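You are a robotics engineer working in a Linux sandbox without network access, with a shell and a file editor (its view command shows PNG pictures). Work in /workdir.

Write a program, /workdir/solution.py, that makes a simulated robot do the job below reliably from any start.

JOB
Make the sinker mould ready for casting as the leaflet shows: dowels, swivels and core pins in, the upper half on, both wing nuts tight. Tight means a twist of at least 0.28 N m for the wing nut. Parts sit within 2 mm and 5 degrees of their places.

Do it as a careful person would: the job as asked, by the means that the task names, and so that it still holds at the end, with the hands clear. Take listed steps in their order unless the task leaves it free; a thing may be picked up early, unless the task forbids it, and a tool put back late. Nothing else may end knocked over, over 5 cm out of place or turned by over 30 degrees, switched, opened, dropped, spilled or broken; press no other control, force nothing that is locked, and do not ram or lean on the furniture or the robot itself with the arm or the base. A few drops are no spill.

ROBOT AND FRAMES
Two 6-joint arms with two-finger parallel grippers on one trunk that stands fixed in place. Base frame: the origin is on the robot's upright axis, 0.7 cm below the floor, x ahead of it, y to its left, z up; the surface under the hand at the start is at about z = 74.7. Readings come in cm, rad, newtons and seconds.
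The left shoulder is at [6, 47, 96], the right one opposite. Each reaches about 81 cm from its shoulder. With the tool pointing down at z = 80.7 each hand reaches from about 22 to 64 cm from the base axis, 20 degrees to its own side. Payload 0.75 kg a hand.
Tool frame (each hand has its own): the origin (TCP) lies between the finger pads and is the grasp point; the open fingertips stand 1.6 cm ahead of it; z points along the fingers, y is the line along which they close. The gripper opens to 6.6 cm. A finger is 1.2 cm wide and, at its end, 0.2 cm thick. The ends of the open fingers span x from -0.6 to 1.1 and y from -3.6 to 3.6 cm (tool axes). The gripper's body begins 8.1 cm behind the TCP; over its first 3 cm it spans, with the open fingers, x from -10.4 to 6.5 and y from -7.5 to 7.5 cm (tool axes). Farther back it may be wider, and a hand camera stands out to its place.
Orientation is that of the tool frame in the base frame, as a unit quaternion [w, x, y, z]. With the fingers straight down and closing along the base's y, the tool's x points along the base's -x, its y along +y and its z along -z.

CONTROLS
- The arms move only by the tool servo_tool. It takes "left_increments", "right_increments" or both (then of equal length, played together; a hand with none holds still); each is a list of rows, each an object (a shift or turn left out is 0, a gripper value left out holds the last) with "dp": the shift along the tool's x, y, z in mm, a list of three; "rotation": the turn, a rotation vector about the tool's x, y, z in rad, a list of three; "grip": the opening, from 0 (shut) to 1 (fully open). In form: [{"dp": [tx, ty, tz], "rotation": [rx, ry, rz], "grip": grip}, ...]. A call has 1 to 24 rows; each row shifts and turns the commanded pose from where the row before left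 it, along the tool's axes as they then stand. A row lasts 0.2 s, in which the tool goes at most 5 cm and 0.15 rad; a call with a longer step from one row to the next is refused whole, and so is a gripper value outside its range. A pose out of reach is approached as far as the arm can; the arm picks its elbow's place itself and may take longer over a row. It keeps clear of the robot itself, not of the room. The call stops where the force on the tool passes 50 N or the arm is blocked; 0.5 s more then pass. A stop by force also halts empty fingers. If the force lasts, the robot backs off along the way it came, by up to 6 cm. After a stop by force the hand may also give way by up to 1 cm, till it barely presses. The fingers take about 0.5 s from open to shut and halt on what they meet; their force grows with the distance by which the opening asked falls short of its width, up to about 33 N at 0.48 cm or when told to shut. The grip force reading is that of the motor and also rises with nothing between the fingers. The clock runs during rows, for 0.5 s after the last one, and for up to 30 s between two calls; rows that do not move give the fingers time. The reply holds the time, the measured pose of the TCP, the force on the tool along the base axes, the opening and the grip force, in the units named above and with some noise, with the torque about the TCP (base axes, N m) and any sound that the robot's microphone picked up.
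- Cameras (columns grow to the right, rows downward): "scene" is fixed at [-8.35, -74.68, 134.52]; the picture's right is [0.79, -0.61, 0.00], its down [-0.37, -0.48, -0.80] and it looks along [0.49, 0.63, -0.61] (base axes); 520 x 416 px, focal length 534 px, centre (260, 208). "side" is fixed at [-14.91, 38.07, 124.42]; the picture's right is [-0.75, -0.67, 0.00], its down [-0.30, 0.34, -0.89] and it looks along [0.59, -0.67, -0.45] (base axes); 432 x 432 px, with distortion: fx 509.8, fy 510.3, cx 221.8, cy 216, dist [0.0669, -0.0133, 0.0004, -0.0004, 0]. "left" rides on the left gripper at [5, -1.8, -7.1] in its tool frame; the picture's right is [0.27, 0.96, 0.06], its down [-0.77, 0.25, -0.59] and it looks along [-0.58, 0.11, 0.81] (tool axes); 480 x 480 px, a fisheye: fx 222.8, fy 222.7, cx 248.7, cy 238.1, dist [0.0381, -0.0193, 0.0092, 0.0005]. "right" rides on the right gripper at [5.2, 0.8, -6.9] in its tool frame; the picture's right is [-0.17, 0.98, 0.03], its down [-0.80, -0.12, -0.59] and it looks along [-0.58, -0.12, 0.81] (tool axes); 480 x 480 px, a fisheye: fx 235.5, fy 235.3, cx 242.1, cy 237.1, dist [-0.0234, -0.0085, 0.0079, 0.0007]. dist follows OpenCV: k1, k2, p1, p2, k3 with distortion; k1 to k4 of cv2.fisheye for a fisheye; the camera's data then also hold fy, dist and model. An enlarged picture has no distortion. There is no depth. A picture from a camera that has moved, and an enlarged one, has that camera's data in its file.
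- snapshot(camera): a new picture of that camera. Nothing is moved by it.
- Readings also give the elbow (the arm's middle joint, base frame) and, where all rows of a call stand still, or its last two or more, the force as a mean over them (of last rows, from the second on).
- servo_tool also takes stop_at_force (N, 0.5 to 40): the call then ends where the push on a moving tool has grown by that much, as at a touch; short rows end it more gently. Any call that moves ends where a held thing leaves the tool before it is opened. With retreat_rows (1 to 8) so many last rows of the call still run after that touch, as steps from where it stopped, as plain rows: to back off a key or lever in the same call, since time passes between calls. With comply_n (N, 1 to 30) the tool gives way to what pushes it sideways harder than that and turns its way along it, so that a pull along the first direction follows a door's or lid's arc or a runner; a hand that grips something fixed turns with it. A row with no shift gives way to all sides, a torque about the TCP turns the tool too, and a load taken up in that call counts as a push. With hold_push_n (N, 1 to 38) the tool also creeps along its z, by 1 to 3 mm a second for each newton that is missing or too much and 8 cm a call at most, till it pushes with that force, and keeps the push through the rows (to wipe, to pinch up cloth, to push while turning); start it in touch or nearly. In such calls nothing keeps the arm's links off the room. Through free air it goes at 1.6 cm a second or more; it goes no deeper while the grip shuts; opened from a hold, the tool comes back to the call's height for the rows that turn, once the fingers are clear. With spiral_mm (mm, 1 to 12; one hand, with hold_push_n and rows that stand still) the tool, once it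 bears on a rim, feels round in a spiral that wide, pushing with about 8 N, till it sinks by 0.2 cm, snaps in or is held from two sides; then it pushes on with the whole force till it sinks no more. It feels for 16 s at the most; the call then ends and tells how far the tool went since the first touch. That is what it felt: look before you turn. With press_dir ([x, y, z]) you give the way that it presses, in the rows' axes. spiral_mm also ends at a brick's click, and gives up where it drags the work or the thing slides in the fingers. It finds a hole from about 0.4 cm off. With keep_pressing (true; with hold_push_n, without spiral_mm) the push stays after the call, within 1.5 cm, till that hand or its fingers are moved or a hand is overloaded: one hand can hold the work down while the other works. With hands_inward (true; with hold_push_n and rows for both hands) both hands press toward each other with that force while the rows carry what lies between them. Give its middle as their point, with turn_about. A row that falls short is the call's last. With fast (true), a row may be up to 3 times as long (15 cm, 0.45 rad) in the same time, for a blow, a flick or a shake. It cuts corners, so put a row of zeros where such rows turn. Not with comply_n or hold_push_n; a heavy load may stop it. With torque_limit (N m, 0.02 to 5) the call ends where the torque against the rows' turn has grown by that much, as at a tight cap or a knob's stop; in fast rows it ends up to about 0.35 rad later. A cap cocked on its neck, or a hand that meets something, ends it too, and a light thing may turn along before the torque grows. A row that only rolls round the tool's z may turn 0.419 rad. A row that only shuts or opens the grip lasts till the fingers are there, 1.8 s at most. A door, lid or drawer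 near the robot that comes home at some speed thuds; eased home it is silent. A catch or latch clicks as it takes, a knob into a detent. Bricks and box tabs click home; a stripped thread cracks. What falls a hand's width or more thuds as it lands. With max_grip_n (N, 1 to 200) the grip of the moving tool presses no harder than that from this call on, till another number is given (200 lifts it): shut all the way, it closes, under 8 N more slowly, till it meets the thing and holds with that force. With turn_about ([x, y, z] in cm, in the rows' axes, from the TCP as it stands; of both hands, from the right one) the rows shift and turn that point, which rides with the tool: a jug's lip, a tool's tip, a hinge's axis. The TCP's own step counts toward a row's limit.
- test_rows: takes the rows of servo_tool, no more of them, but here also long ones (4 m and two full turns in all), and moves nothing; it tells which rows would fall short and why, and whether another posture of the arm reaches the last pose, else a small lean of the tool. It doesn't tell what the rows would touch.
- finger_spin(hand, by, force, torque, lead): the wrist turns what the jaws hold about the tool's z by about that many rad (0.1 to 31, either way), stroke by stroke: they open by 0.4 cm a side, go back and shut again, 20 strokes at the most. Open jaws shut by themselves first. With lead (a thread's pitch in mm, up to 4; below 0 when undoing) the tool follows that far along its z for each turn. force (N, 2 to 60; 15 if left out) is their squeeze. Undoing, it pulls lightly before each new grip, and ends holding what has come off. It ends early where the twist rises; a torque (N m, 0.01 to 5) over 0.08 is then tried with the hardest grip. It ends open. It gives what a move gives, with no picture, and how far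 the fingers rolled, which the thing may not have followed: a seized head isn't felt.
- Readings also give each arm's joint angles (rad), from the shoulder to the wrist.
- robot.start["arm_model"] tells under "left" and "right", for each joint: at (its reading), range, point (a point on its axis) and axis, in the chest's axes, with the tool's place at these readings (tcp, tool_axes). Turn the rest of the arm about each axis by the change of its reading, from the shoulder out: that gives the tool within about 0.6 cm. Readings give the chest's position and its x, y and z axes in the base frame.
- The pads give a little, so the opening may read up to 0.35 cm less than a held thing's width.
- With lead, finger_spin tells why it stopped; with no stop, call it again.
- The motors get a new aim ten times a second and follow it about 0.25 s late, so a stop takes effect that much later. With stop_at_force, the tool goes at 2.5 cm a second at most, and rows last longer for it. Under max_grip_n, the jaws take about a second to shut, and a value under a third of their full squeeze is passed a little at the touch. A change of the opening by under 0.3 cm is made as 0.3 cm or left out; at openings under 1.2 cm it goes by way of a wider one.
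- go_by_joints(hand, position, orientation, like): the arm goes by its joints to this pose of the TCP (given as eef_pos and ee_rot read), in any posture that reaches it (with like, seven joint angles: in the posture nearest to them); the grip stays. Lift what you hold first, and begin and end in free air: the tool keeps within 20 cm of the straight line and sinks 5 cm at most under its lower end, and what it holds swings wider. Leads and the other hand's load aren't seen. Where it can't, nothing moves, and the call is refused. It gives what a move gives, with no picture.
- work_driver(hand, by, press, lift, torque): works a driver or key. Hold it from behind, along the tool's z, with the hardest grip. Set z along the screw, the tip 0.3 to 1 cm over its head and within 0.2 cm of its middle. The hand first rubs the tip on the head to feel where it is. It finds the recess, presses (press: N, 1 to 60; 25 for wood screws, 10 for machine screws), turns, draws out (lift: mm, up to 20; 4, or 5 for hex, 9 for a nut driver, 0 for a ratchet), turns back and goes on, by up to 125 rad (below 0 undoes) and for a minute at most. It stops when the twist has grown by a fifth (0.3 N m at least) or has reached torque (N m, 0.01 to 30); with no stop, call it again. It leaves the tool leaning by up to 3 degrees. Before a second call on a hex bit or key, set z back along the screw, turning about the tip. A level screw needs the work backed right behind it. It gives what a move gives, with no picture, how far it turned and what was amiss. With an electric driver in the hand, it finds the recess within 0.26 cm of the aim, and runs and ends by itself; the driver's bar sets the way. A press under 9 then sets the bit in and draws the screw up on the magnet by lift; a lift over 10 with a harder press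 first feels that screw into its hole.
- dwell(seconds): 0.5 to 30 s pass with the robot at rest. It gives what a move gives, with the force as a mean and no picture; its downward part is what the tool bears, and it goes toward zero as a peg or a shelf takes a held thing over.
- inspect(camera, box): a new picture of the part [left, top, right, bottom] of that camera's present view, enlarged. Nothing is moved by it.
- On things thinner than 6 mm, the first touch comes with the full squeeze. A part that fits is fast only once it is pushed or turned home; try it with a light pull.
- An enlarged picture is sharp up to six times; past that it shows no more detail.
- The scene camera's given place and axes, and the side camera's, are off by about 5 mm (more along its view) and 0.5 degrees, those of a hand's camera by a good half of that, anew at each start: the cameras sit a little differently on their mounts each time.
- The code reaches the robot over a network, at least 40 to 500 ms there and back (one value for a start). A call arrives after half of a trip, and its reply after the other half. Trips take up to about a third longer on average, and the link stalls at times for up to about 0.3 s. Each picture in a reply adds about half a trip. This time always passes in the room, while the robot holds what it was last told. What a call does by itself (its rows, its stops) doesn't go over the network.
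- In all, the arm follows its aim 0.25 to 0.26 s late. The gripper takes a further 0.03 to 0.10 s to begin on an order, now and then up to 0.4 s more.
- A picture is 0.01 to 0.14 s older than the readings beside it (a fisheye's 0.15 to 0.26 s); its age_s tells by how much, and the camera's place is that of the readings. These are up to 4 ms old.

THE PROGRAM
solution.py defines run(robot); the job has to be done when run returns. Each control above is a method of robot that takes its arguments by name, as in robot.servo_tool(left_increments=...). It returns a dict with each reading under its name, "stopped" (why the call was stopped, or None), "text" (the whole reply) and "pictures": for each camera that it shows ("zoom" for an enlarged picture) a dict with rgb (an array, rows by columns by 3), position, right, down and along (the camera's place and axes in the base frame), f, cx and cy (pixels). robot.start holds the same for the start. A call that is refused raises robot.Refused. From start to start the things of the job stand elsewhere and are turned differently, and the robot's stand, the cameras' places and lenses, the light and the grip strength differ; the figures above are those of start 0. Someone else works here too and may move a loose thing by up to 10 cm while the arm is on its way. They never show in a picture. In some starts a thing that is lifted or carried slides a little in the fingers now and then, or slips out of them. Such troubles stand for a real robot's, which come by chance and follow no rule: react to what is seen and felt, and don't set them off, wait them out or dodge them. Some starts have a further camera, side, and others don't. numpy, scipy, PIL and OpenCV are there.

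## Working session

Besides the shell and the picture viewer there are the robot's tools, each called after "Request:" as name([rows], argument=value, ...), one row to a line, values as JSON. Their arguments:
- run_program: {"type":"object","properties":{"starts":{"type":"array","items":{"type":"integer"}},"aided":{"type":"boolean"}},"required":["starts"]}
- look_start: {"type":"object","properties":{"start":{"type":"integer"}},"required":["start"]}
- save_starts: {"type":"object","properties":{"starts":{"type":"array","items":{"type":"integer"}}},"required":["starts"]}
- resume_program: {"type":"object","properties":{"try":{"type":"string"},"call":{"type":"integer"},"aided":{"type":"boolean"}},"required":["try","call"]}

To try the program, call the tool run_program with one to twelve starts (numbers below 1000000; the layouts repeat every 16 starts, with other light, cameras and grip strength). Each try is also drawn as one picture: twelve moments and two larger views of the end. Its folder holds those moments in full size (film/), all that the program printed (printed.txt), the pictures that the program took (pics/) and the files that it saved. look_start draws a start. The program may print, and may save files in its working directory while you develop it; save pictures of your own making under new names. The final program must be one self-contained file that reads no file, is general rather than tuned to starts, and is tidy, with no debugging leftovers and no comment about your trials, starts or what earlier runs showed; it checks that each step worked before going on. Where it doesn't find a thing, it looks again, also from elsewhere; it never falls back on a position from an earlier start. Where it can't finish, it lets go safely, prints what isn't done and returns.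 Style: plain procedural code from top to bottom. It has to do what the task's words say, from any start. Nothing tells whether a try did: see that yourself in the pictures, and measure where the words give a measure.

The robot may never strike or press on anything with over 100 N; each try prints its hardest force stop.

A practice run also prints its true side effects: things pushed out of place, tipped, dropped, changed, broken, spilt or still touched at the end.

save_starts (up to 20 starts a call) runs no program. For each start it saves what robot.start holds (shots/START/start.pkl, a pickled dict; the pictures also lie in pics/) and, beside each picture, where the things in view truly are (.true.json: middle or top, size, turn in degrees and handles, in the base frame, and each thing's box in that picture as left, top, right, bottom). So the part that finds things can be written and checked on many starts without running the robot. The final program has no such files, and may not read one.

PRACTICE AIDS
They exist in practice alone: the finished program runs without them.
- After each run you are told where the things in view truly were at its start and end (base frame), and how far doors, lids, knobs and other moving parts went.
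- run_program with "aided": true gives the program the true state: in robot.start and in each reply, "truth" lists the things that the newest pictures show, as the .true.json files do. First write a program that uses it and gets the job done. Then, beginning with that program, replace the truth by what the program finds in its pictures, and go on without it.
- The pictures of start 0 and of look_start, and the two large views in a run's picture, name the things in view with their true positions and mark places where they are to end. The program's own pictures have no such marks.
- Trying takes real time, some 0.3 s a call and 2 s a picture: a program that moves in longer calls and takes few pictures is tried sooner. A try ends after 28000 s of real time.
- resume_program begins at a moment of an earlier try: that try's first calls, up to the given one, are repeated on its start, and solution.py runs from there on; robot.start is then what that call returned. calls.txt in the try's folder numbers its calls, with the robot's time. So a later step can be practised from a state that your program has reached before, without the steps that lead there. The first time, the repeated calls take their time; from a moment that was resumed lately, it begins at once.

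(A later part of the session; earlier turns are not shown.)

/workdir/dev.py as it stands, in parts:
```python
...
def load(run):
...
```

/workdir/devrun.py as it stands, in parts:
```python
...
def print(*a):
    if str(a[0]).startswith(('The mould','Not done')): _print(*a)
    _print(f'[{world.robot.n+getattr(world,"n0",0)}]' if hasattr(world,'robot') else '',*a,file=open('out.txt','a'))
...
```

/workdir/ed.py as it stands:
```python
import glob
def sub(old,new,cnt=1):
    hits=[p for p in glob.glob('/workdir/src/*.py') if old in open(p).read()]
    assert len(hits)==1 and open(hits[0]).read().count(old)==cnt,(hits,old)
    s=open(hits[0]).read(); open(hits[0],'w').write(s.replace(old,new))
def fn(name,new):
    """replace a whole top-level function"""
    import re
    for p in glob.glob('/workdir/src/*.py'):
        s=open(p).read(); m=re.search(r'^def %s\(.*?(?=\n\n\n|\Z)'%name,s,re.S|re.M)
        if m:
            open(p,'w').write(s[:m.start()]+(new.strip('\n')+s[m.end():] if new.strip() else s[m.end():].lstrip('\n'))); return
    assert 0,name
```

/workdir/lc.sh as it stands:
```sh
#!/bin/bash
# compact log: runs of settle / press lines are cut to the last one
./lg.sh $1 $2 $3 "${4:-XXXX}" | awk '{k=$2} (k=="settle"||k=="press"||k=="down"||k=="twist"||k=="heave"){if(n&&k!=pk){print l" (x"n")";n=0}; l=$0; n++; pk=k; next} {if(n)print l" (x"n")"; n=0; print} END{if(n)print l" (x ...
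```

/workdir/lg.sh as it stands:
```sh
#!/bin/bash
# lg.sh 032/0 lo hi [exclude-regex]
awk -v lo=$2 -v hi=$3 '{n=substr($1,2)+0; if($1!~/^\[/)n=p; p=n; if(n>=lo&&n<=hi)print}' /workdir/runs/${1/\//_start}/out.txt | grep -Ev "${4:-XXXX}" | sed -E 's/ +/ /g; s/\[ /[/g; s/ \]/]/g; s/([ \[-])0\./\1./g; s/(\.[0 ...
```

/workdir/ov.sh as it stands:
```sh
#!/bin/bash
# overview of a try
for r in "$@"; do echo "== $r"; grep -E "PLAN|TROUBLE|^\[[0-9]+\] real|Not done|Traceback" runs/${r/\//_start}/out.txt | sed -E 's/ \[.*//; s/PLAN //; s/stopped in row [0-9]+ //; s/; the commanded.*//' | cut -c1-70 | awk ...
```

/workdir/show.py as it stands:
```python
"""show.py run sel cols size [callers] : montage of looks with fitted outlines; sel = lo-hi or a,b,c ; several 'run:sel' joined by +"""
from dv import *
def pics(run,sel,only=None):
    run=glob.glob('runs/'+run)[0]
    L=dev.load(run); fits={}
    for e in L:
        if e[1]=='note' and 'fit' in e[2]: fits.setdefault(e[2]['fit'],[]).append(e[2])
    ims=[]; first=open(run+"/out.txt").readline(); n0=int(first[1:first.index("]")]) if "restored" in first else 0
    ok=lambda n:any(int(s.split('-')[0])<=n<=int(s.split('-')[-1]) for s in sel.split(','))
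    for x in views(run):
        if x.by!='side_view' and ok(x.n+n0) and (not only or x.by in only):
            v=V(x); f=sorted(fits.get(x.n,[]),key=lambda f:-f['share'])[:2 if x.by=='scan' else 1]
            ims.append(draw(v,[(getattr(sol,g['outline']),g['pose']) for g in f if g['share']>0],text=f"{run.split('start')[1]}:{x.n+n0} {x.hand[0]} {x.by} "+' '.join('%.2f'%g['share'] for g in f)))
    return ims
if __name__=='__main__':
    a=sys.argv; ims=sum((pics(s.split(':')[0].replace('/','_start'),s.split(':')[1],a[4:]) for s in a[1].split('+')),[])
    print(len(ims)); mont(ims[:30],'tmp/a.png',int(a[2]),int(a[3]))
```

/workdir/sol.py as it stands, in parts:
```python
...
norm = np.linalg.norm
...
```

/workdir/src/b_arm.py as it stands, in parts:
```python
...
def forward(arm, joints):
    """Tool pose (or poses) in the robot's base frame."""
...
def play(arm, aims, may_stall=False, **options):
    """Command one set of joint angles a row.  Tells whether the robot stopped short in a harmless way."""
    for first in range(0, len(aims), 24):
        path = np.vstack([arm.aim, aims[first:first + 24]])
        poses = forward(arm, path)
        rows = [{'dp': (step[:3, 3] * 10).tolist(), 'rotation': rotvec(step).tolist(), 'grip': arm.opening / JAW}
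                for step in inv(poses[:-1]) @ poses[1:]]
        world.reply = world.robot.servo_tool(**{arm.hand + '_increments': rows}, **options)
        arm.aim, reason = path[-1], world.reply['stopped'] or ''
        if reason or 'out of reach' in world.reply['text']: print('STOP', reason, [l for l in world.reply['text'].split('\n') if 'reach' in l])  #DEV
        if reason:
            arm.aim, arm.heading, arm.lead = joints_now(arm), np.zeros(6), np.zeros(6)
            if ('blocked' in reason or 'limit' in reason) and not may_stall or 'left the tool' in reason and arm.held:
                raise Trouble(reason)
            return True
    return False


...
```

Request:
run_program(starts=[20,22,23,28,15,33,37,25,29,19,32,34], aided=true)

```text
start 20: the program ran to its end; ended at 792 s after 447 calls; force stops 0; side effects: none; picture: runs/041_start20/film.png
truly, at the start (base frame, cm): upper mould half middle [42.2, 12.6, 75.6], turned 2.0 degrees; black dowel pin middle [28.5, 4.1, 76.2], turned 68.0 degrees; black dowel pin middle [48.0, -12.4, 76.8], turned 20.0 degrees; brass swivel middle [57.3, -9.1, 75.2], turned -16.0 degrees; brass swivel middle [36.8, -25.2, 75.2], turned -114.0 degrees; brass swivel middle [49.1, -31.2, 75.2], turned -14.0 degrees; red core pin middle [31.3, -2.0, 75.4], turned 27.0 degrees; red core pin middle [37.1, -15.6, 75.4], turned 164.0 degrees; wing nut middle [42.9, 0.3, 75.7], turned -80.0 degrees; wing nut middle [43.9, -8.9, 75.7], turned 122.0 degrees; dowel block middle [54.3, -25.6, 75.4], turned -30.0 degrees; silver thumb nut middle [42.2, 48.4, 75.7], turned -49.0 degrees
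truly, at the end (base frame, cm): upper mould half middle [42.2, 12.6, 75.6], turned 2.0 degrees; black dowel pin middle [52.5, 0.2, 77.7], turned 138.0 degrees; black dowel pin middle [53.4, -14.5, 77.7], turned 48.0 degrees; brass swivel middle [61.4, 0.1, 75.2], turned -16.0 degrees; brass swivel middle [49.1, -7.4, 77.5], turned -87.0 degrees; brass swivel middle [49.5, -13.2, 77.5], turned -86.0 degrees; red core pin middle [31.3, -2.0, 75.4], turned 27.0 degrees; red core pin middle [37.1, -15.6, 75.4], turned 164.0 degrees; wing nut middle [42.9, 0.3, 75.7], turned -80.0 degrees; wing nut middle [43.9, -8.9, 75.7], turned 122.0 degrees; silver thumb nut middle [42.2, 48.4, 75.7], turned -49.0 degrees; silver thumb nut middle [47.3, 50.5, 75.7], turned -123.0 degrees; red hook tin middle [40.6, -59.8, 75.6], turned -140.0 degrees; blue jig pack middle [50.4, -58.1, 75.6], turned -57.0 degrees; washer rest middle [53.9, 61.9, 75.4], turned -140.0 degrees; dowel block middle [54.3, -25.6, 75.4], turned -30.0 degrees
truly, parts that move: white postal box inner wall turns from 90 (shut) to 0 (open) degrees: -0 at the start, -0 to -0 on the way, -0 at the end; white postal box wall top turns from 90 (shut) to 0 (open) degrees: -0 at the start, -0 to -0 on the way, -0 at the end; white postal box right front ear turns from 90 (shut) to 0 (open) degrees: -0 at the start, -0 to -0 on the way, -0 at the end
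Not done: not every swivel is in place

start 22: the program ran to its end; ended at 1798 s after 809 calls; force stops 0; side effects: none; picture: runs/041_start22/film.png
truly, at the start (base frame, cm): upper mould half middle [46.8, 10.3, 74.2], turned -11.0 degrees; black dowel pin middle [41.9, -12.9, 74.8], turned -3.0 degrees; black dowel pin middle [60.3, -28.9, 74.8], turned 151.0 degrees; brass swivel middle [58.2, -22.2, 73.7], turned 140.0 degrees; brass swivel middle [28.4, -21.2, 73.7], turned -73.0 degrees; brass swivel middle [61.2, -35.7, 73.7], turned -136.0 degrees; red core pin middle [44.7, -7.7, 74.0], turned -115.0 degrees; red core pin middle [38.0, -19.0, 74.0], turned -131.0 degrees; wing nut middle [31.0, -5.4, 74.3], turned -104.0 degrees; wing nut middle [30.3, -16.6, 74.3], turned 163.0 degrees; dowel block middle [51.5, -31.0, 74.0], turned -53.0 degrees; red hook tin middle [25.1, -57.6, 74.1], turned -57.0 degrees; leaflet middle [81.1, -12.9, 86.5], turned -104.0 degrees; blue jig pack middle [34.7, -69.2, 74.1], turned 21.0 degrees
truly, at the end (base frame, cm): upper mould half middle [53.8, -10.7, 77.1], turned -104.0 degrees; black dowel pin middle [53.8, -18.5, 76.3], turned -123.0 degrees; black dowel pin middle [57.5, -3.9, 76.3], turned 121.0 degrees; brass swivel middle [51.9, -10.2, 76.2], turned 76.0 degrees; brass swivel middle [50.4, -16.0, 76.2], turned 76.0 degrees; brass swivel middle [53.3, -4.4, 76.2], turned -104.0 degrees; red core pin middle [51.2, -13.1, 76.2], turned -104.0 degrees; red core pin middle [52.8, -7.3, 76.2], turned -104.0 degrees; wing nut middle [51.6, -19.3, 79.1], turned 120.0 degrees; wing nut middle [55.9, -2.2, 79.8], turned -158.0 degrees; red hook tin middle [25.1, -57.6, 74.1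], turned -57.0 degrees; blue jig pack middle [34.7, -69.2, 74.1], turned 21.0 degrees; dowel block middle [51.5, -31.0, 74.0], turned -53.0 degrees; white postal box right front ear middle [26.3, -81.2, 73.4], turned to -0.0 degrees (shut 90.0, open 0.0)
truly, parts that move: white postal box right front ear turns from 90 (shut) to 0 (open) degrees: -0 at the start, -0 to -0 on the way, -0 at the end; white postal box inner wall turns from 90 (shut) to 0 (open) degrees: 0 at the start, 0 to 0 on the way, 0 at the end; white postal box wall top turns from 90 (shut) to 0 (open) degrees: -0 at the start, -0 to -0 on the way, -0 at the end; white postal box front wall turns from 90 (shut) to 0 (open) degrees: -0 at the start, -0 to -0 on the way, -0 at the end; white postal box right side turns from 90 (shut) to 0 (open) degrees: -0 at the start, -0 to -0 on the way, -0 at the end
Not done: no loose wing nut is to be seen

start 23: the program ran to its end; ended at 1374 s after 736 calls; force stops 0; side effects: none; picture: runs/041_start23/film.png
truly, at the start (base frame, cm): upper mould half middle [46.9, 3.9, 74.1], turned 94.0 degrees; black dowel pin middle [31.9, -35.3, 74.7], turned 159.0 degrees; black dowel pin middle [43.3, -26.1, 75.3], turned 73.0 degrees; brass swivel middle [30.0, -24.1, 73.6], turned -149.0 degrees; brass swivel middle [32.6, -3.3, 73.6], turned -69.0 degrees; brass swivel middle [38.5, -52.4, 73.6], turned 16.0 degrees; red core pin middle [35.1, -19.4, 73.8], turned 149.0 degrees; red core pin middle [30.6, -61.7, 73.8], turned 139.0 degrees; wing nut middle [40.4, -10.8, 74.2], turned 61.0 degrees; wing nut middle [59.3, -15.5, 74.2], turned 83.0 degrees; dowel block middle [45.3, -43.3, 73.8], turned -147.0 degrees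; silver thumb nut middle [55.1, 34.0, 74.0], turned -162.0 degrees; leaflet middle [74.7, -26.7, 86.4], turned -106.0 degrees
truly, at the end (base frame, cm): upper mould half middle [47.8, -23.2, 77.0], turned -105.0 degrees; black dowel pin middle [47.7, -31.2, 76.2], turned 120.0 degrees; black dowel pin middle [51.7, -16.3, 76.2], turned -167.0 degrees; brass swivel middle [45.9, -22.7, 76.1], turned -105.0 degrees; brass swivel middle [44.3, -28.7, 76.1], turned -105.0 degrees; brass swivel middle [47.3, -16.8, 76.1], turned -105.0 degrees; red core pin middle [46.8, -19.8, 76.0], turned -105.0 degrees; red core pin middle [45.2, -25.7, 76.0], turned -105.0 degrees; wing nut middle [45.4, -31.9, 79.0], turned -111.0 degrees; wing nut middle [50.1, -14.6, 79.0], turned -105.0 degrees; dowel block middle [45.3, -43.3, 73.8], turned -147.0 degrees; silver thumb nut middle [55.1, 34.0, 74.0], turned -162.0 degrees; red hook tin middle [18.6, -70.0, 74.0], turned -118.0 degrees; washer rest middle [64.9, 51.2, 73.8], turned -78.0 degrees; silver thumb nut middle [62.8, 31.3, 74.0], turned -79.0 degrees; blue jig pack middle [31.7, -79.5, 74.0], turned -28.0 degrees
truly, parts that move: white postal box inner wall turns from 90 (shut) to 0 (open) degrees: -0 at the start, -0 to -0 on the way, -0 at the end; white postal box wall top turns from 90 (shut) to 0 (open) degrees: -0 at the start, -0 to -0 on the way, -0 at the end; white postal box front wall turns from 90 (shut) to 0 (open) degrees: -0 at the start, -0 to -0 on the way, -0 at the end
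The mould is ready for casting.

start 28: the program ran to its end; ended at 210 s after 86 calls; force stops 0; side effects: none; picture: runs/041_start28/film.png
truly, at the start (base frame, cm): upper mould half middle [50.4, 19.2, 74.2], turned -13.0 degrees; black dowel pin middle [51.3, -32.6, 74.8], turned 49.0 degrees; black dowel pin middle [30.8, -10.8, 74.8], turned 111.0 degrees; brass swivel middle [59.7, -12.7, 73.8], turned -158.0 degrees; brass swivel middle [60.6, -18.8, 73.8], turned -73.0 degrees; brass swivel middle [59.1, -7.0, 73.8], turned -17.0 degrees; red core pin middle [45.3, -18.2, 74.0], turned -17.0 degrees; red core pin middle [33.9, -30.4, 74.0], turned 67.0 degrees; wing nut middle [43.6, 12.6, 74.3], turned 73.0 degrees; wing nut middle [61.2, 2.0, 74.3], turned -91.0 degrees; dowel block middle [53.1, -24.3, 74.0], turned -51.0 degrees
truly, at the end (base frame, cm): 
Not done: row 4 steps farther than a row can; nothing moved

start 15: the program ran to its end; ended at 2771 s after 1208 calls; force stops 1, the hardest at 53 N; side effects: none; picture: runs/041_start15/film.png
truly, at the start (base frame, cm): upper mould half middle [49.6, 26.1, 75.4], turned -35.0 degrees; black dowel pin middle [29.9, 5.4, 76.0], turned 163.0 degrees; black dowel pin middle [37.1, 5.4, 76.0], turned 0.0 degrees; brass swivel middle [38.5, 16.6, 74.9], turned -128.0 degrees; brass swivel middle [29.0, -7.8, 74.9], turned -156.0 degrees; brass swivel middle [30.4, 22.2, 74.9], turned -66.0 degrees; red core pin middle [45.9, -28.3, 75.2], turned -138.0 degrees; red core pin middle [34.6, -9.3, 75.2], turned 7.0 degrees; wing nut middle [47.9, -2.1, 75.5], turned 60.0 degrees; wing nut middle [53.4, 12.5, 75.5], turned -87.0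 degrees; dowel block middle [43.5, -16.2, 75.2], turned -151.0 degrees; red hook tin middle [25.7, -43.1, 75.3], turned -66.0 degrees; blue jig pack middle [37.3, -49.4, 75.4], turned -51.0 degrees; leaflet middle [70.2, 5.0, 87.7], turned -94.0 degrees
truly, at the end (base frame, cm): upper mould half middle [44.5, 4.8, 78.2], turned -100.0 degrees; black dowel pin middle [45.2, -2.9, 77.4], turned 125.0 degrees; black dowel pin middle [47.8, 11.8, 77.4], turned 65.0 degrees; brass swivel middle [43.7, 10.9, 77.3], turned -100.0 degrees; brass swivel middle [41.6, -0.7, 77.3], turned 80.0 degrees; brass swivel middle [42.7, 5.1, 77.3], turned 80.0 degrees; red core pin middle [42.1, 2.2, 77.3], turned -100.0 degrees; red core pin middle [43.4, 8.0, 77.3], turned -100.0 degrees; wing nut middle [43.1, -3.8, 81.1], turned 103.0 degrees; wing nut middle [46.0, 13.3, 80.2], turned -150.0 degrees; blue jig pack middle [37.3, -49.4, 75.4], turned -51.0 degrees; red hook tin middle [25.7, -43.1, 75.3], turned -66.0 degrees; white postal box inner wall middle [29.1, -60.9, 74.6], turned to -0.0 degrees (shut 90.0, open 0.0); white postal box wall top middle [28.6, -64.0, 74.6], turned to -0.0 degrees (shut 90.0, open 0.0); silver thumb nut middle [47.3, 63.1, 75.4], turned -60.0 degrees; white postal box front wall middle [28.0, -67.2, 74.6], turned to -0.0 degrees (shut 90.0, open 0.0)
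truly, parts that move: white postal box inner wall turns from 90 (shut) to 0 (open) degrees: -0 at the start, -0 to -0 on the way, -0 at the end; white postal box wall top turns from 90 (shut) to 0 (open) degrees: -0 at the start, -0 to -0 on the way, -0 at the end; white postal box front wall turns from 90 (shut) to 0 (open) degrees: -0 at the start, -0 to -0 on the way, -0 at the end; white postal box left front ear turns from 90 (shut) to 0 (open) degrees: -0 at the start, -0 to -0 on the way, -0 at the end; white postal box right front ear turns from 90 (shut) to 0 (open) degrees: -0 at the start, -0 to -0 on the way, -0 at the end
Not done: no loose wing nut is to be seen

start 33: the program ran to its end; ended at 1496 s after 748 calls; force stops 1, the hardest at 54 N; side effects: none; picture: runs/041_start33/film.png
truly, at the start (base frame, cm): upper mould half middle [46.9, 29.6, 75.5], turned -49.0 degrees; black dowel pin middle [37.5, -16.1, 76.0], turned -177.0 degrees; black dowel pin middle [29.5, 25.8, 76.0], turned -149.0 degrees; brass swivel middle [32.1, 15.1, 75.0], turned -137.0 degrees; brass swivel middle [34.5, 8.6, 75.0], turned 48.0 degrees; brass swivel middle [52.8, 9.9, 75.0], turned -31.0 degrees; red core pin middle [32.1, -15.1, 75.3], turned 118.0 degrees; red core pin middle [51.7, -22.4, 75.3], turned -15.0 degrees; wing nut middle [42.8, -25.5, 75.6], turned 86.0 degrees; wing nut middle [31.8, -8.7, 75.6], turned -87.0 degrees; dowel block middle [48.2, -13.0, 75.3], turned -70.0 degrees; leaflet middle [67.2, 0.5, 87.8], turned -92.0 degrees
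truly, at the end (base frame, cm): upper mould half middle [43.8, 6.8, 78.2], turned -90.0 degrees; black dowel pin middle [45.7, -0.4, 77.4], turned 65.0 degrees; black dowel pin middle [45.6, 13.9, 77.4], turned 91.0 degrees; brass swivel middle [42.0, 12.4, 77.3], turned 90.0 degrees; brass swivel middle [41.9, 6.7, 77.3], turned 90.0 degrees; brass swivel middle [41.9, 1.1, 77.3], turned -90.0 degrees; red core pin middle [42.1, 4.0, 77.3], turned -91.0 degrees; red core pin middle [42.1, 9.6, 77.3], turned -90.0 degrees; wing nut middle [43.8, -1.5, 80.1], turned 39.0 degrees; wing nut middle [43.8, 15.1, 80.1], turned -124.0 degrees; blue jig pack middle [41.8, -42.8, 75.4], turned -36.0 degrees; red hook tin middle [28.4, -53.6, 75.4], turned -67.0 degrees; silver thumb nut middle [36.9, 64.6, 75.5], turned -116.0 degrees; silver thumb nut middle [43.2, 62.9, 75.5], turned -52.0 degrees; white postal box inner wall middle [44.9, -64.5, 74.7], turned to -0.0 degrees (shut 90.0, open 0.0); white postal box right front ear middle [32.4, -69.5, 74.7], turned to -0.0 degrees (shut 90.0, open 0.0)
truly, parts that move: white postal box inner wall turns from 90 (shut) to 0 (open) degrees: -0 at the start, -0 to -0 on the way, -0 at the end; white postal box right front ear turns from 90 (shut) to 0 (open) degrees: -0 at the start, -0 to -0 on the way, -0 at the end; white postal box wall top turns from 90 (shut) to 0 (open) degrees: -0 at the start, -0 to -0 on the way, -0 at the end; white postal box front wall turns from 90 (shut) to 0 (open) degrees: -0 at the start, -0 to -0 on the way, -0 at the end
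The mould is ready for casting.

start 37: the program ran to its end; ended at 1374 s after 775 calls; force stops 0; side effects: none; picture: runs/041_start37/film.png
truly, at the start (base frame, cm): upper mould half middle [43.0, 20.7, 75.5], turned 6.0 degrees; black dowel pin middle [38.8, -2.2, 76.1], turned 74.0 degrees; black dowel pin middle [45.6, -11.8, 76.1], turned 77.0 degrees; brass swivel middle [57.2, 6.7, 75.1], turned 128.0 degrees; brass swivel middle [29.7, 13.6, 75.1], turned 80.0 degrees; brass swivel middle [27.3, -0.1, 75.1], turned -55.0 degrees; red core pin middle [36.6, -31.1, 75.3], turned -159.0 degrees; red core pin middle [35.7, -11.1, 75.3], turned 135.0 degrees; wing nut middle [31.2, 3.8, 75.6], turned -134.0 degrees; wing nut middle [52.2, 13.8, 75.6], turned 131.0 degrees; dowel block middle [52.5, -17.9, 75.3], turned -76.0 degrees; leaflet middle [75.4, 1.0, 87.9], turned -84.0 degrees
truly, at the end (base frame, cm): upper mould half middle [48.8, 1.9, 78.2], turned -86.0 degrees; black dowel pin middle [50.2, 9.0, 77.4], turned 96.0 degrees; black dowel pin middle [51.0, -4.9, 77.4], turned 122.0 degrees; brass swivel middle [46.9, 1.8, 77.3], turned 94.0 degrees; brass swivel middle [46.6, 7.3, 77.3], turned -87.0 degrees; brass swivel middle [47.3, -3.7, 77.3], turned 94.0 degrees; red core pin middle [47.0, 4.6, 77.3], turned -87.0 degrees; red core pin middle [47.3, -1.0, 77.3], turned -86.0 degrees; wing nut middle [49.3, -6.2, 80.0], turned -119.0 degrees; wing nut middle [48.3, 10.0, 80.0], turned 121.0 degrees; silver thumb nut middle [38.6, 59.6, 75.6], turned -67.0 degrees; red hook tin middle [41.6, -59.3, 75.6], turned -93.0 degrees; silver thumb nut middle [46.0, 58.6, 75.6], turned -131.0 degrees; blue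 jig pack middle [57.5, -50.0, 75.5], turned 59.0 degrees; white postal box inner wall middle [49.2, -65.5, 74.8], turned to -0.0 degrees (shut 90.0, open 0.0); white postal box wall top middle [49.4, -68.7, 74.8], turned to -0.0 degrees (shut 90.0, open 0.0)
truly, parts that move: white postal box inner wall turns from 90 (shut) to 0 (open) degrees: -0 at the start, -0 to -0 on the way, -0 at the end; white postal box wall top turns from 90 (shut) to 0 (open) degrees: -0 at the start, -0 to -0 on the way, -0 at the end; white postal box right front ear turns from 90 (shut) to 0 (open) degrees: -0 at the start, -0 to -0 on the way, -0 at the end; white postal box front wall turns from 90 (shut) to 0 (open) degrees: -0 at the start, -0 to -0 on the way, -0 at the end
The mould is ready for casting.

start 25: the program ran to its end; ended at 1286 s after 689 calls; force stops 1, the hardest at 54 N; side effects: none; picture: runs/041_start25/film.png
truly, at the start (base frame, cm): upper mould half middle [25.4, 33.2, 74.1], turned -58.0 degrees; black dowel pin middle [32.2, -9.0, 74.7], turned 55.0 degrees; black dowel pin middle [49.3, 17.4, 74.7], turned -126.0 degrees; brass swivel middle [51.2, 6.3, 73.6], turned 85.0 degrees; brass swivel middle [36.2, -16.1, 73.6], turned -139.0 degrees; brass swivel middle [36.7, -23.7, 73.6], turned 42.0 degrees; red core pin middle [25.4, 5.9, 73.9], turned -146.0 degrees; red core pin middle [29.2, -18.2, 73.9], turned -84.0 degrees; wing nut middle [23.8, -5.8, 74.2], turned -93.0 degrees; wing nut middle [55.5, -17.1, 74.2], turned 171.0 degrees; dowel block middle [47.7, -9.1, 73.9], turned -133.0 degrees; leaflet middle [65.8, 17.1, 86.5], turned -79.0 degrees
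truly, at the end (base frame, cm): upper mould half middle [39.8, 10.5, 76.8], turned -75.0 degrees; black dowel pin middle [43.3, 4.1, 76.0], turned -6.0 degrees; black dowel pin middle [39.8, 17.8, 76.0], turned -170.0 degrees; brass swivel middle [36.6, 15.4, 75.9], turned 103.0 degrees; brass swivel middle [38.1, 10.0, 75.9], turned 106.0 degrees; brass swivel middle [39.5, 4.6, 75.9], turned 105.0 degrees; red core pin middle [37.4, 12.8, 75.9], turned -76.0 degrees; red core pin middle [38.9, 7.4, 75.9], turned -76.0 degrees; wing nut middle [37.8, 18.5, 78.6], turned -124.0 degrees; wing nut middle [41.8, 2.5, 78.6], turned -135.0 degrees; red hook tin middle [42.4, -48.9, 74.0], turned -106.0 degrees; silver thumb nut middle [24.0, 65.2, 74.2], turned -43.0 degrees; blue jig pack middle [55.8, -44.8, 74.1], turned 61.0 degrees; white postal box right front ear middle [48.0, -64.4, 73.4], turned to -0.0 degrees (shut 90.0, open 0.0); silver thumb nut middle [19.6, 65.3, 74.2], turned -102.0 degrees; white postal box right side middle [44.7, -74.7, 73.4], turned to 0.0 degrees (shut 90.0, open 0.0)
truly, parts that move: white postal box right front ear turns from 90 (shut) to 0 (open) degrees: -0 at the start, -0 to -0 on the way, -0 at the end; white postal box right side turns from 90 (shut) to 0 (open) degrees: 0 at the start, 0 to 0 on the way, 0 at the end; white postal box inner wall turns from 90 (shut) to 0 (open) degrees: 0 at the start, 0 to 0 on the way, 0 at the end; white postal box wall top turns from 90 (shut) to 0 (open) degrees: -0 at the start, -0 to -0 on the way, -0 at the end
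The mould is ready for casting.

start 29: the program ran to its end; ended at 233 s after 100 calls; force stops 0; side effects: none; picture: runs/041_start29/film.png
truly, at the start (base frame, cm): upper mould half middle [24.0, 4.9, 74.8], turned 55.0 degrees; black dowel pin middle [31.6, 2.2, 75.4], turned -99.0 degrees; black dowel pin middle [33.8, -11.7, 75.4], turned 43.0 degrees; brass swivel middle [39.5, -16.7, 74.3], turned -137.0 degrees; brass swivel middle [50.9, 0.0, 74.3], turned 169.0 degrees; brass swivel middle [39.9, -24.1, 74.3], turned -103.0 degrees; red core pin middle [32.2, -32.8, 74.6], turned 21.0 degrees; red core pin middle [25.6, -5.9, 74.6], turned -80.0 degrees; wing nut middle [46.0, 7.9, 74.9], turned -133.0 degrees; wing nut middle [35.7, -18.1, 74.9], turned 93.0 degrees; dowel block middle [47.0, -16.2, 74.6], turned -39.0 degrees; red hook tin middle [35.3, -49.9, 74.8], turned -87.0 degrees; blue jig pack middle [48.0, -49.8, 74.7], turned 46.0 degrees; leaflet middle [67.9, 7.0, 87.2], turned -88.0 degrees
truly, at the end (base frame, cm): upper mould half middle [24.0, 4.9, 74.8], turned 55.0 degrees; black dowel pin middle [31.6, 2.2, 75.4], turned -99.0 degrees; black dowel pin middle [33.8, -11.7, 75.4], turned 43.0 degrees; brass swivel middle [39.5, -16.7, 74.3], turned -137.0 degrees; brass swivel middle [50.9, 0.0, 74.3], turned 169.0 degrees; brass swivel middle [39.9, -24.1, 74.3], turned -103.0 degrees; red core pin middle [32.2, -32.8, 74.6], turned 21.0 degrees; red core pin middle [25.6, -5.9, 74.6], turned -80.0 degrees; wing nut middle [46.0, 7.9, 74.9], turned -133.0 degrees; wing nut middle [35.7, -18.1, 74.9], turned 93.0 degrees; red hook tin middle [35.3, -49.9, 74.8], turned -87.0 degrees; silver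 thumb nut middle [29.8, 57.0, 74.9], turned -67.0 degrees; silver thumb nut middle [23.7, 57.5, 74.9], turned -21.0 degrees; blue jig pack middle [48.0, -49.8, 74.7], turned 46.0 degrees; washer rest middle [29.9, 74.4, 74.6], turned -80.0 degrees; white postal box inner wall middle [49.3, -69.4, 74.1], turned to 0.0 degrees (shut 90.0, open 0.0)
truly, parts that move: white postal box inner wall turns from 90 (shut) to 0 (open) degrees: 0 at the start, 0 to 0 on the way, 0 at the end; white postal box right front ear turns from 90 (shut) to 0 (open) degrees: -0 at the start, -0 to -0 on the way, -0 at the end; white postal box wall top turns from 90 (shut) to 0 (open) degrees: -0 at the start, -0 to -0 on the way, -0 at the end; white postal box front wall turns from 90 (shut) to 0 (open) degrees: -0 at the start, -0 to -0 on the way, -0 at the end
Not done: row 4 steps farther than a row can; nothing moved

start 19: the program ran to its end; ended at 1938 s after 1075 calls; force stops 0; side effects: none; picture: runs/041_start19/film.png
truly, at the start (base frame, cm): upper mould half middle [52.2, 28.9, 74.5], turned 14.0 degrees; black dowel pin middle [54.2, -8.2, 75.6], turned -140.0 degrees; black dowel pin middle [44.9, 7.4, 75.1], turned -118.0 degrees; brass swivel middle [46.0, 14.1, 74.0], turned 4.0 degrees; brass swivel middle [37.8, 19.4, 74.0], turned -158.0 degrees; brass swivel middle [59.4, 16.4, 74.0], turned 116.0 degrees; red core pin middle [46.0, -17.4, 74.3], turned 97.0 degrees; red core pin middle [67.1, -31.4, 74.3], turned -178.0 degrees; wing nut middle [40.9, -4.4, 74.6], turned 148.0 degrees; wing nut middle [42.4, -10.8, 74.6], turned 57.0 degrees; dowel block middle [58.9, -17.6, 74.3], turned -92.0 degrees
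truly, at the end (base frame, cm): upper mould half middle [56.8, 2.0, 77.2], turned -97.0 degrees; black dowel pin middle [57.8, -5.3, 76.4], turned 159.0 degrees; black dowel pin middle [59.5, 8.9, 76.4], turned -171.0 degrees; brass swivel middle [55.7, 7.9, 76.3], turned 83.0 degrees; brass swivel middle [54.9, 2.2, 76.3], turned 83.0 degrees; brass swivel middle [54.2, -3.4, 76.3], turned -97.0 degrees; red core pin middle [54.8, -0.6, 76.3], turned -97.0 degrees; red core pin middle [55.4, 5.0, 76.3], turned -96.0 degrees; wing nut middle [57.7, 10.3, 79.1], turned 61.0 degrees; wing nut middle [55.8, -6.3, 79.1], turned -45.0 degrees; red hook tin middle [35.1, -54.5, 74.4], turned -110.0 degrees; blue jig pack middle [50.0, -48.6, 74.4], turned -51.0 degrees; white postal box inner wall middle [45.2, -64.5, 73.7], turned to -0.0 degrees (shut 90.0, open 0.0); white postal box right front ear middle [33.0, -69.9, 73.7], turned to -0.0 degrees (shut 90.0, open 0.0); white postal box wall top middle [44.9, -67.6, 73.7], turned to -0.0 degrees (shut 90.0, open 0.0); silver thumb nut middle [58.2, 60.0, 74.5], turned -135.0 degrees
truly, parts that move: white postal box inner wall turns from 90 (shut) to 0 (open) degrees: -0 at the start, -0 to -0 on the way, -0 at the end; white postal box right front ear turns from 90 (shut) to 0 (open) degrees: -0 at the start, -0 to -0 on the way, -0 at the end; white postal box wall top turns from 90 (shut) to 0 (open) degrees: -0 at the start, -0 to -0 on the way, -0 at the end; white postal box front wall turns from 90 (shut) to 0 (open) degrees: -0 at the start, -0 to -0 on the way, -0 at the end
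The mould is ready for casting.

start 32: the program ran to its end; ended at 1558 s after 844 calls; force stops 0; side effects: none; picture: runs/041_start32/film.png
truly, at the start (base frame, cm): upper mould half middle [39.0, 8.0, 75.5], turned 17.0 degrees; black dowel pin middle [32.4, -3.9, 76.1], turned -64.0 degrees; black dowel pin middle [45.1, -43.2, 76.1], turned -10.0 degrees; brass swivel middle [32.4, -8.0, 75.1], turned 121.0 degrees; brass swivel middle [39.0, 2.5, 75.1], turned -68.0 degrees; brass swivel middle [44.6, -25.8, 75.1], turned 66.0 degrees; red core pin middle [40.9, -30.7, 75.3], turned -97.0 degrees; red core pin middle [33.3, -47.1, 75.3], turned 170.0 degrees; wing nut middle [33.0, -12.7, 75.6], turned 6.0 degrees; wing nut middle [36.2, -41.1, 75.6], turned 156.0 degrees; dowel block middle [47.8, -33.5, 75.3], turned -137.0 degrees; leaflet middle [68.4, -22.9, 87.9], turned -88.0 degrees; red hook tin middle [36.9, -66.7, 75.5], turned -58.0 degrees
truly, at the end (base frame, cm): upper mould half middle [46.0, -12.5, 78.1], turned -93.0 degrees; black dowel pin middle [47.3, -19.5, 77.4], turned -154.0 degrees; black dowel pin middle [48.1, -5.8, 77.4], turned 42.0 degrees; brass swivel middle [44.3, -7.0, 77.3], turned -93.0 degrees; brass swivel middle [43.9, -17.9, 77.3], turned -93.0 degrees; brass swivel middle [44.2, -12.4, 77.3], turned 86.0 degrees; red core pin middle [44.4, -9.7, 77.3], turned -93.0 degrees; red core pin middle [44.1, -15.1, 77.3], turned -94.0 degrees; wing nut middle [46.3, -4.5, 79.9], turned 60.0 degrees; wing nut middle [45.5, -20.5, 79.9], turned -112.0 degrees; silver thumb nut middle [42.3, 46.3, 75.6], turned -74.0 degrees; silver thumb nut middle [48.7, 45.4, 75.6], turned -74.0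 degrees; dowel block middle [47.8, -33.5, 75.3], turned -137.0 degrees; red hook tin middle [36.9, -66.7, 75.5], turned -58.0 degrees; washer rest middle [51.9, 60.5, 75.3], turned -93.0 degrees; blue jig pack middle [48.3, -68.7, 75.5], turned -37.0 degrees
truly, parts that move: white postal box right front ear turns from 90 (shut) to 0 (open) degrees: -0 at the start, -0 to -0 on the way, -0 at the end
The mould is ready for casting.

start 34: the program ran to its end; ended at 1555 s after 783 calls; force stops 0; side effects: none; picture: runs/041_start34/film.png
truly, at the start (base frame, cm): upper mould half middle [48.6, 26.4, 75.4], turned -140.0 degrees; black dowel pin middle [60.7, 3.3, 76.1], turned 48.0 degrees; black dowel pin middle [34.4, 0.8, 76.1], turned -138.0 degrees; brass swivel middle [34.1, 14.8, 74.9], turned 138.0 degrees; brass swivel middle [36.3, -2.9, 74.9], turned -79.0 degrees; brass swivel middle [32.8, -14.5, 74.9], turned -60.0 degrees; red core pin middle [35.3, -29.4, 75.2], turned 178.0 degrees; red core pin middle [45.3, -14.0, 75.2], turned 77.0 degrees; wing nut middle [42.5, 5.2, 75.5], turned -115.0 degrees; wing nut middle [38.2, 2.2, 75.5], turned 166.0 degrees; dowel block middle [54.6, -18.6, 75.2], turned -125.0 degrees
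truly, at the end (base frame, cm): upper mould half middle [50.0, 1.5, 78.4], turned -86.0 degrees; black dowel pin middle [52.6, -6.1, 77.5], turned 49.0 degrees; black dowel pin middle [51.4, 9.4, 77.5], turned -74.0 degrees; brass swivel middle [47.5, 7.5, 77.4], turned -86.0 degrees; brass swivel middle [48.4, -4.8, 77.4], turned -86.0 degrees; brass swivel middle [48.1, 1.4, 77.4], turned 93.0 degrees; red core pin middle [47.9, 4.5, 77.4], turned -86.0 degrees; red core pin middle [48.3, -1.7, 77.4], turned -86.0 degrees; wing nut middle [49.3, 10.6, 80.4], turned -83.0 degrees; wing nut middle [50.6, -7.5, 80.4], turned -90.0 degrees; silver thumb nut middle [39.1, 57.2, 75.4], turned -86.0 degrees; red hook tin middle [45.8, -58.9, 75.3], turned -36.0 degrees; blue jig pack middle [50.4, -50.6, 75.3], turned -37.0 degrees; silver thumb nut middle [46.0, 58.7, 75.4], turned -89.0 degrees; white postal box inner wall middle [50.7, -65.9, 74.6], turned to -0.0 degrees (shut 90.0, open 0.0); white postal box right front ear middle [39.6, -73.4, 74.6], turned to -0.0 degrees (shut 90.0, open 0.0)
truly, parts that move: white postal box inner wall turns from 90 (shut) to 0 (open) degrees: -0 at the start, -0 to -0 on the way, -0 at the end; white postal box right front ear turns from 90 (shut) to 0 (open) degrees: -0 at the start, -0 to -0 on the way, -0 at the end; white postal box wall top turns from 90 (shut) to 0 (open) degrees: -0 at the start, -0 to -0 on the way, -0 at the end; white postal box front wall turns from 90 (shut) to 0 (open) degrees: -0 at the start, -0 to -0 on the way, -0 at the end
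The mould is ready for casting.
```

```bash
cd /workdir; W=1500 ./ov.sh 041/20 041/22 041/15 041/19 041/32; tail -3 runs/041_start28/out.txt runs/041_start29/out.txt
```

```text
== 041/20
[117] dowel right 0.18 final 0.79 | [171] dowel left 0.37 final 0.79 | [228] swivel right 0.01 final 0.88 | [257] swivel right 0.06 final 0.88 | [285] swivel right 0.84 final 4.43 | [317] swivel right 0.7 final 0.88 | [321] TROUBLE the swivel is not where it was | [347] TROUBLE no hand can bring the swivel to its place | (x2) [362] TROUBLE row 4 steps farther than a row can; nothing moved | [366] TROUBLE no hand can bring the swivel to its place | (x6) [393] TROUBLE row 3 steps farther than a row can; nothing moved | [397] TROUBLE no hand can bring the swivel to its place | (x3) [411] TROUBLE row 3 steps farther than a row can; nothing moved | [418] TROUBLE row 4 steps farther than a row can; nothing moved | [422] TROUBLE no hand can bring the swivel to its place | (x4) [437] TROUBLE row 3 steps farther than a row can; nothing moved | [441] TROUBLE no hand can bring the swivel to its place | (x2) [445] Not done: not every swivel is in place | [447] real 791 cpu 101 | 
== 041/22
[113] dowel right 0.01 final 0.81 | [169] dowel right 0.45 final 0.81 | [225] swivel right 0.0 final 0.9 | [252] swivel right 0.07 final 0.9 | [288] swivel right 1.69 final 4.54 | [314] swivel right 0.09 final 0.9 | [339] core pin right 0.0 final 1.45 | [367] core pin right 0.13 final 1.45 | [435] upper half left 3.49 relay 5.79 | [493] upper half right 1.05 final 5.79 | [528] wing nut right 0.0 final 1.71 | [629] wing nut right 0.52 final 1.71 | [655] TROUBLE (right hand): the held thing left the tool | [808] Not done: no loose wing nut is to be seen | [809] real 1659 cpu 134 | 
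== 041/15
[120] dowel left 0.0 final 0.8 | [176] dowel right 0.06 final 0.8 | [227] swivel left 0.01 final 0.89 | (x2) [317] swivel right 0.12 final 0.89 | [347] core pin right 0.25 final 1.43 | [382] core pin left 1.0 final 1.43 | [447] upper half left 0.05 final 5.71 | [477] wing nut left 0.06 final 1.68 | [616] wing nut right 3.9 final 0.35 | [656] TROUBLE the wing nut is not on its stud | [675] wing nut right 6.14 relay 3.84 | [677] TROUBLE the wing nut is not where it was | [696] wing nut right 16.34 relay 3.84 | [720] wing nut right 2.74 final 3.84 | [723] TROUBLE the wing nut is not where it was | [743] wing nut right 6.16 relay 3.84 | [768] wing nut right 2.76 final 3.84 | [771] TROUBLE the wing nut is not where it was | [790] wing nut right 6.16 relay 3.84 | [814] wing nut right 2.74 final 3.84 | [817] TROUBLE the wing nut is not where it was | [837] wing nut right 6.24 relay 3.84 | [839] TROUBLE the wing nut is not where it was | [859] wing nut right 6.24 relay 3.84 | [883] wing nut right 2.76 final 3.84 | [886] TROUBLE the wing nut is not where it was | [905] wing nut right 15.75 relay 3.84 | [930] wing nut right 2.74 final 3.84 | [933] TROUBLE the wing nut is not where it was | [953] wing nut right 6.16 relay 3.84 | [975] wing nut right 2.76 final 3.84 | [1009] TROUBLE (right hand): the held thing left the tool | [1207] Not done: no loose wing nut is to be seen | [1208] real 2633 cpu 460 | 
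== 041/19
[114] dowel right 0.36 final 0.77 | [187] dowel left 0.32 final 0.77 | [251] swivel left 0.2 final 0.86 | [282] swivel left 0.46 final 0.86 | [308] swivel left 2.4 final 1.25 | [347] swivel left 2.2 relay 0.86 | [376] swivel right 0.54 final 0.86 | [431] TROUBLE the swivel is not in its groove | [447] swivel right 3.67 final 1.25 | [457] TROUBLE the fingers missed the swivel | [463] TROUBLE the swivel is not in its groove | [473] swivel right 3.73 final 0.86 | [502] core pin right 1.19 final 1.38 | [544] core pin right 2.93 relay 1.38 | [568] core pin left 0.18 final 1.38 | [641] upper half left 4.34 relay 5.51 | [719] upper half right 2.55 final 5.51 | [753] wing nut left 0.23 final 1.62 | [755] TROUBLE the wing nut has turned | [758] wing nut left 0.24 final 1.62 | [923] wing nut right 0.66 final 1.62 | [1075] real 1903 cpu 171 | 
== 041/32
[121] dowel right 0.0 final 0.73 | [173] dowel right 0.17 final 0.73 | [232] swivel right 0.0 final 0.81 | [263] TROUBLE the swivel is not in its groove | [279] swivel right 0.01 final 0.81 | [307] swivel right 0.1 final 0.81 | [337] core pin right 0.0 final 1.31 | (x2) [454] upper half left 2.2 relay 5.25 | [465] TROUBLE (left hand): the held thing left the tool | [511] upper half left 2.18 relay 5.25 | [563] upper half right 0.09 final 5.25 | [593] wing nut right 0.0 final 1.55 | [708] wing nut right 0.06 final 1.55 | [744] TROUBLE row 4 steps farther than a row can; nothing moved | [844] real 1504 cpu 143 | tail: option used in invalid context -- 3
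```

```bash
cd /workdir && python3 - <<'EOF'
import dev,numpy as np
np.set_printoptions(precision=3,suppress=True,linewidth=200)
for s in (28,29):
    L=[e for e in dev.load(f'runs/041_start{s}') if e[1]!='note']
    for i,e in enumerate(L):
        if 'refused' in e[3]:
            k=[k for k in e[2] if 'incr' in k][0]; print(s,e[0],k,L[i-1][3][k.split('_')[0]+'_joint angles'])
            print(np.array([[np.linalg.norm(r['dp']),np.linalg.norm(r['rotation'])] for r in e[2][k]]).T)
EOF
```

```text
Traceback (most recent call last):
  File "<stdin>", line 7, in <module>
KeyError: 'right_joint angles'
```

```bash
cd /workdir && python3 - <<'EOF'
import dev,numpy as np
np.set_printoptions(precision=3,suppress=True,linewidth=200)
for s in (28,29,32):
    L=[e for e in dev.load(f'runs/041_start{s}') if e[1]=='servo_tool']
    for i,e in enumerate(L):
        if 'refused' in e[3]:
            k=[k for k in e[2] if 'incr' in k][0]; print(s,e[0],k,L[i-1][3][k.split('_')[0]+'_joint angles'])
            print(np.array([[np.linalg.norm(r['dp']),np.linalg.norm(r['rotation'])] for r in e[2][k]]).T)
EOF
```

```text
28 85 right_increments [0.318, 0.915, 0.0, 0.916, 0.431, 1.227, 1.88]
[[30.811 32.832 13.161 50.227 13.133  0.   ]
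 [ 0.055  0.055  0.006  0.082  0.021  0.   ]]
29 99 left_increments [0.667, 0.834, 0.0, 0.974, 0.162, 1.042, 0.789]
[[27.902 32.636  3.57  51.321 13.042  0.   ]
 [ 0.042  0.055  0.01   0.081  0.021  0.   ]]
32 744 right_increments [0.874, 1.068, 0.0, 0.541, -0.192, 1.545, 1.59]
[[12.082 34.     3.034 51.62  13.596  0.   ]
 [ 0.031  0.085  0.082  0.083  0.023  0.   ]]
```

```bash
cd /workdir && cat > e1.py <<'EOF'
from ed import *
sub('''    for first in range(0, len(aims), 24):
        path''','''    path = np.vstack([arm.aim, aims])
    lengths = norm(np.diff(forward(arm, path)[:, :3, 3], axis=0), axis=1)
    aims = np.vstack([np.linspace(a, b, 2 + int(length / 4.6))[1:] for a, b, length in zip(path, aims, lengths)])
    for first in range(0, len(aims), 24):
        path''')
EOF
python3 e1.py; ./lc.sh 041/22 629 700 "convey" | cut -c1-220 | head -70
```

```text
[629] PLAN wing nut right .52 final 1.71 [.63 .77 1.65 .55 1.19 .66] [.6 1.02 .88 .57 .82 2.17] [-8. .]
[631] seen wing nut [11.485 -21.328 -2.851] [.044 -.052 .001 -.004 -.001 -.004] .91
[633] seen wing nut [11.474 -21.3 -2.849] [-.011 .028 .002 -.002 -.001 -.] .94
[636] settle [-.05 -.047 -.073] [-.4 . -.] 1.6 (x3)
[637] gripped 1.56 1.71 [.003 -.048 -.088] [-.044 .217 .09 .002 .002 -.003]
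[639] held [.057 -.008 -.014 .009 .009 .013] .96 .96 1.56 w [.005 -.037 .045] (T [30.4 -16.5 77.0] 162.0 2)
[641] held [.018 -.029 -.024 .001 -.002 .002] .95 .95 1.56 w [-.001 -.029 .029] (T [55.8 -2.3 82.6] 76.0 1)
[642] mould [-.087 .01 .013 -.001 -. -.005] .82
[651] settle [.058 -.08 .08] [-.2 -1.3 .5] 8.0 (x10)
[653] press 4 [.135 -.114 -.443] 2.662 [1.7 2.8 2.2] (x1)
[655] STOP held thing left the tool
[655] TROUBLE stopped in row 4 (right hand): the held thing left the tool
[695] candidate wing nut .5
[697] seen wing nut [-20.346 -38.816 -2.006] [.674 .352 -. . . -.07] .17
[699] pinpoint wing nut [-21.02 -39.167 -2.006] [. . . . . .] .0 0 (T [55.9 -2.2 79.8] -158.0 0)
```

```bash
cd /workdir && python3 show.py 041/22:629-680 4 330
```

```text
14
```

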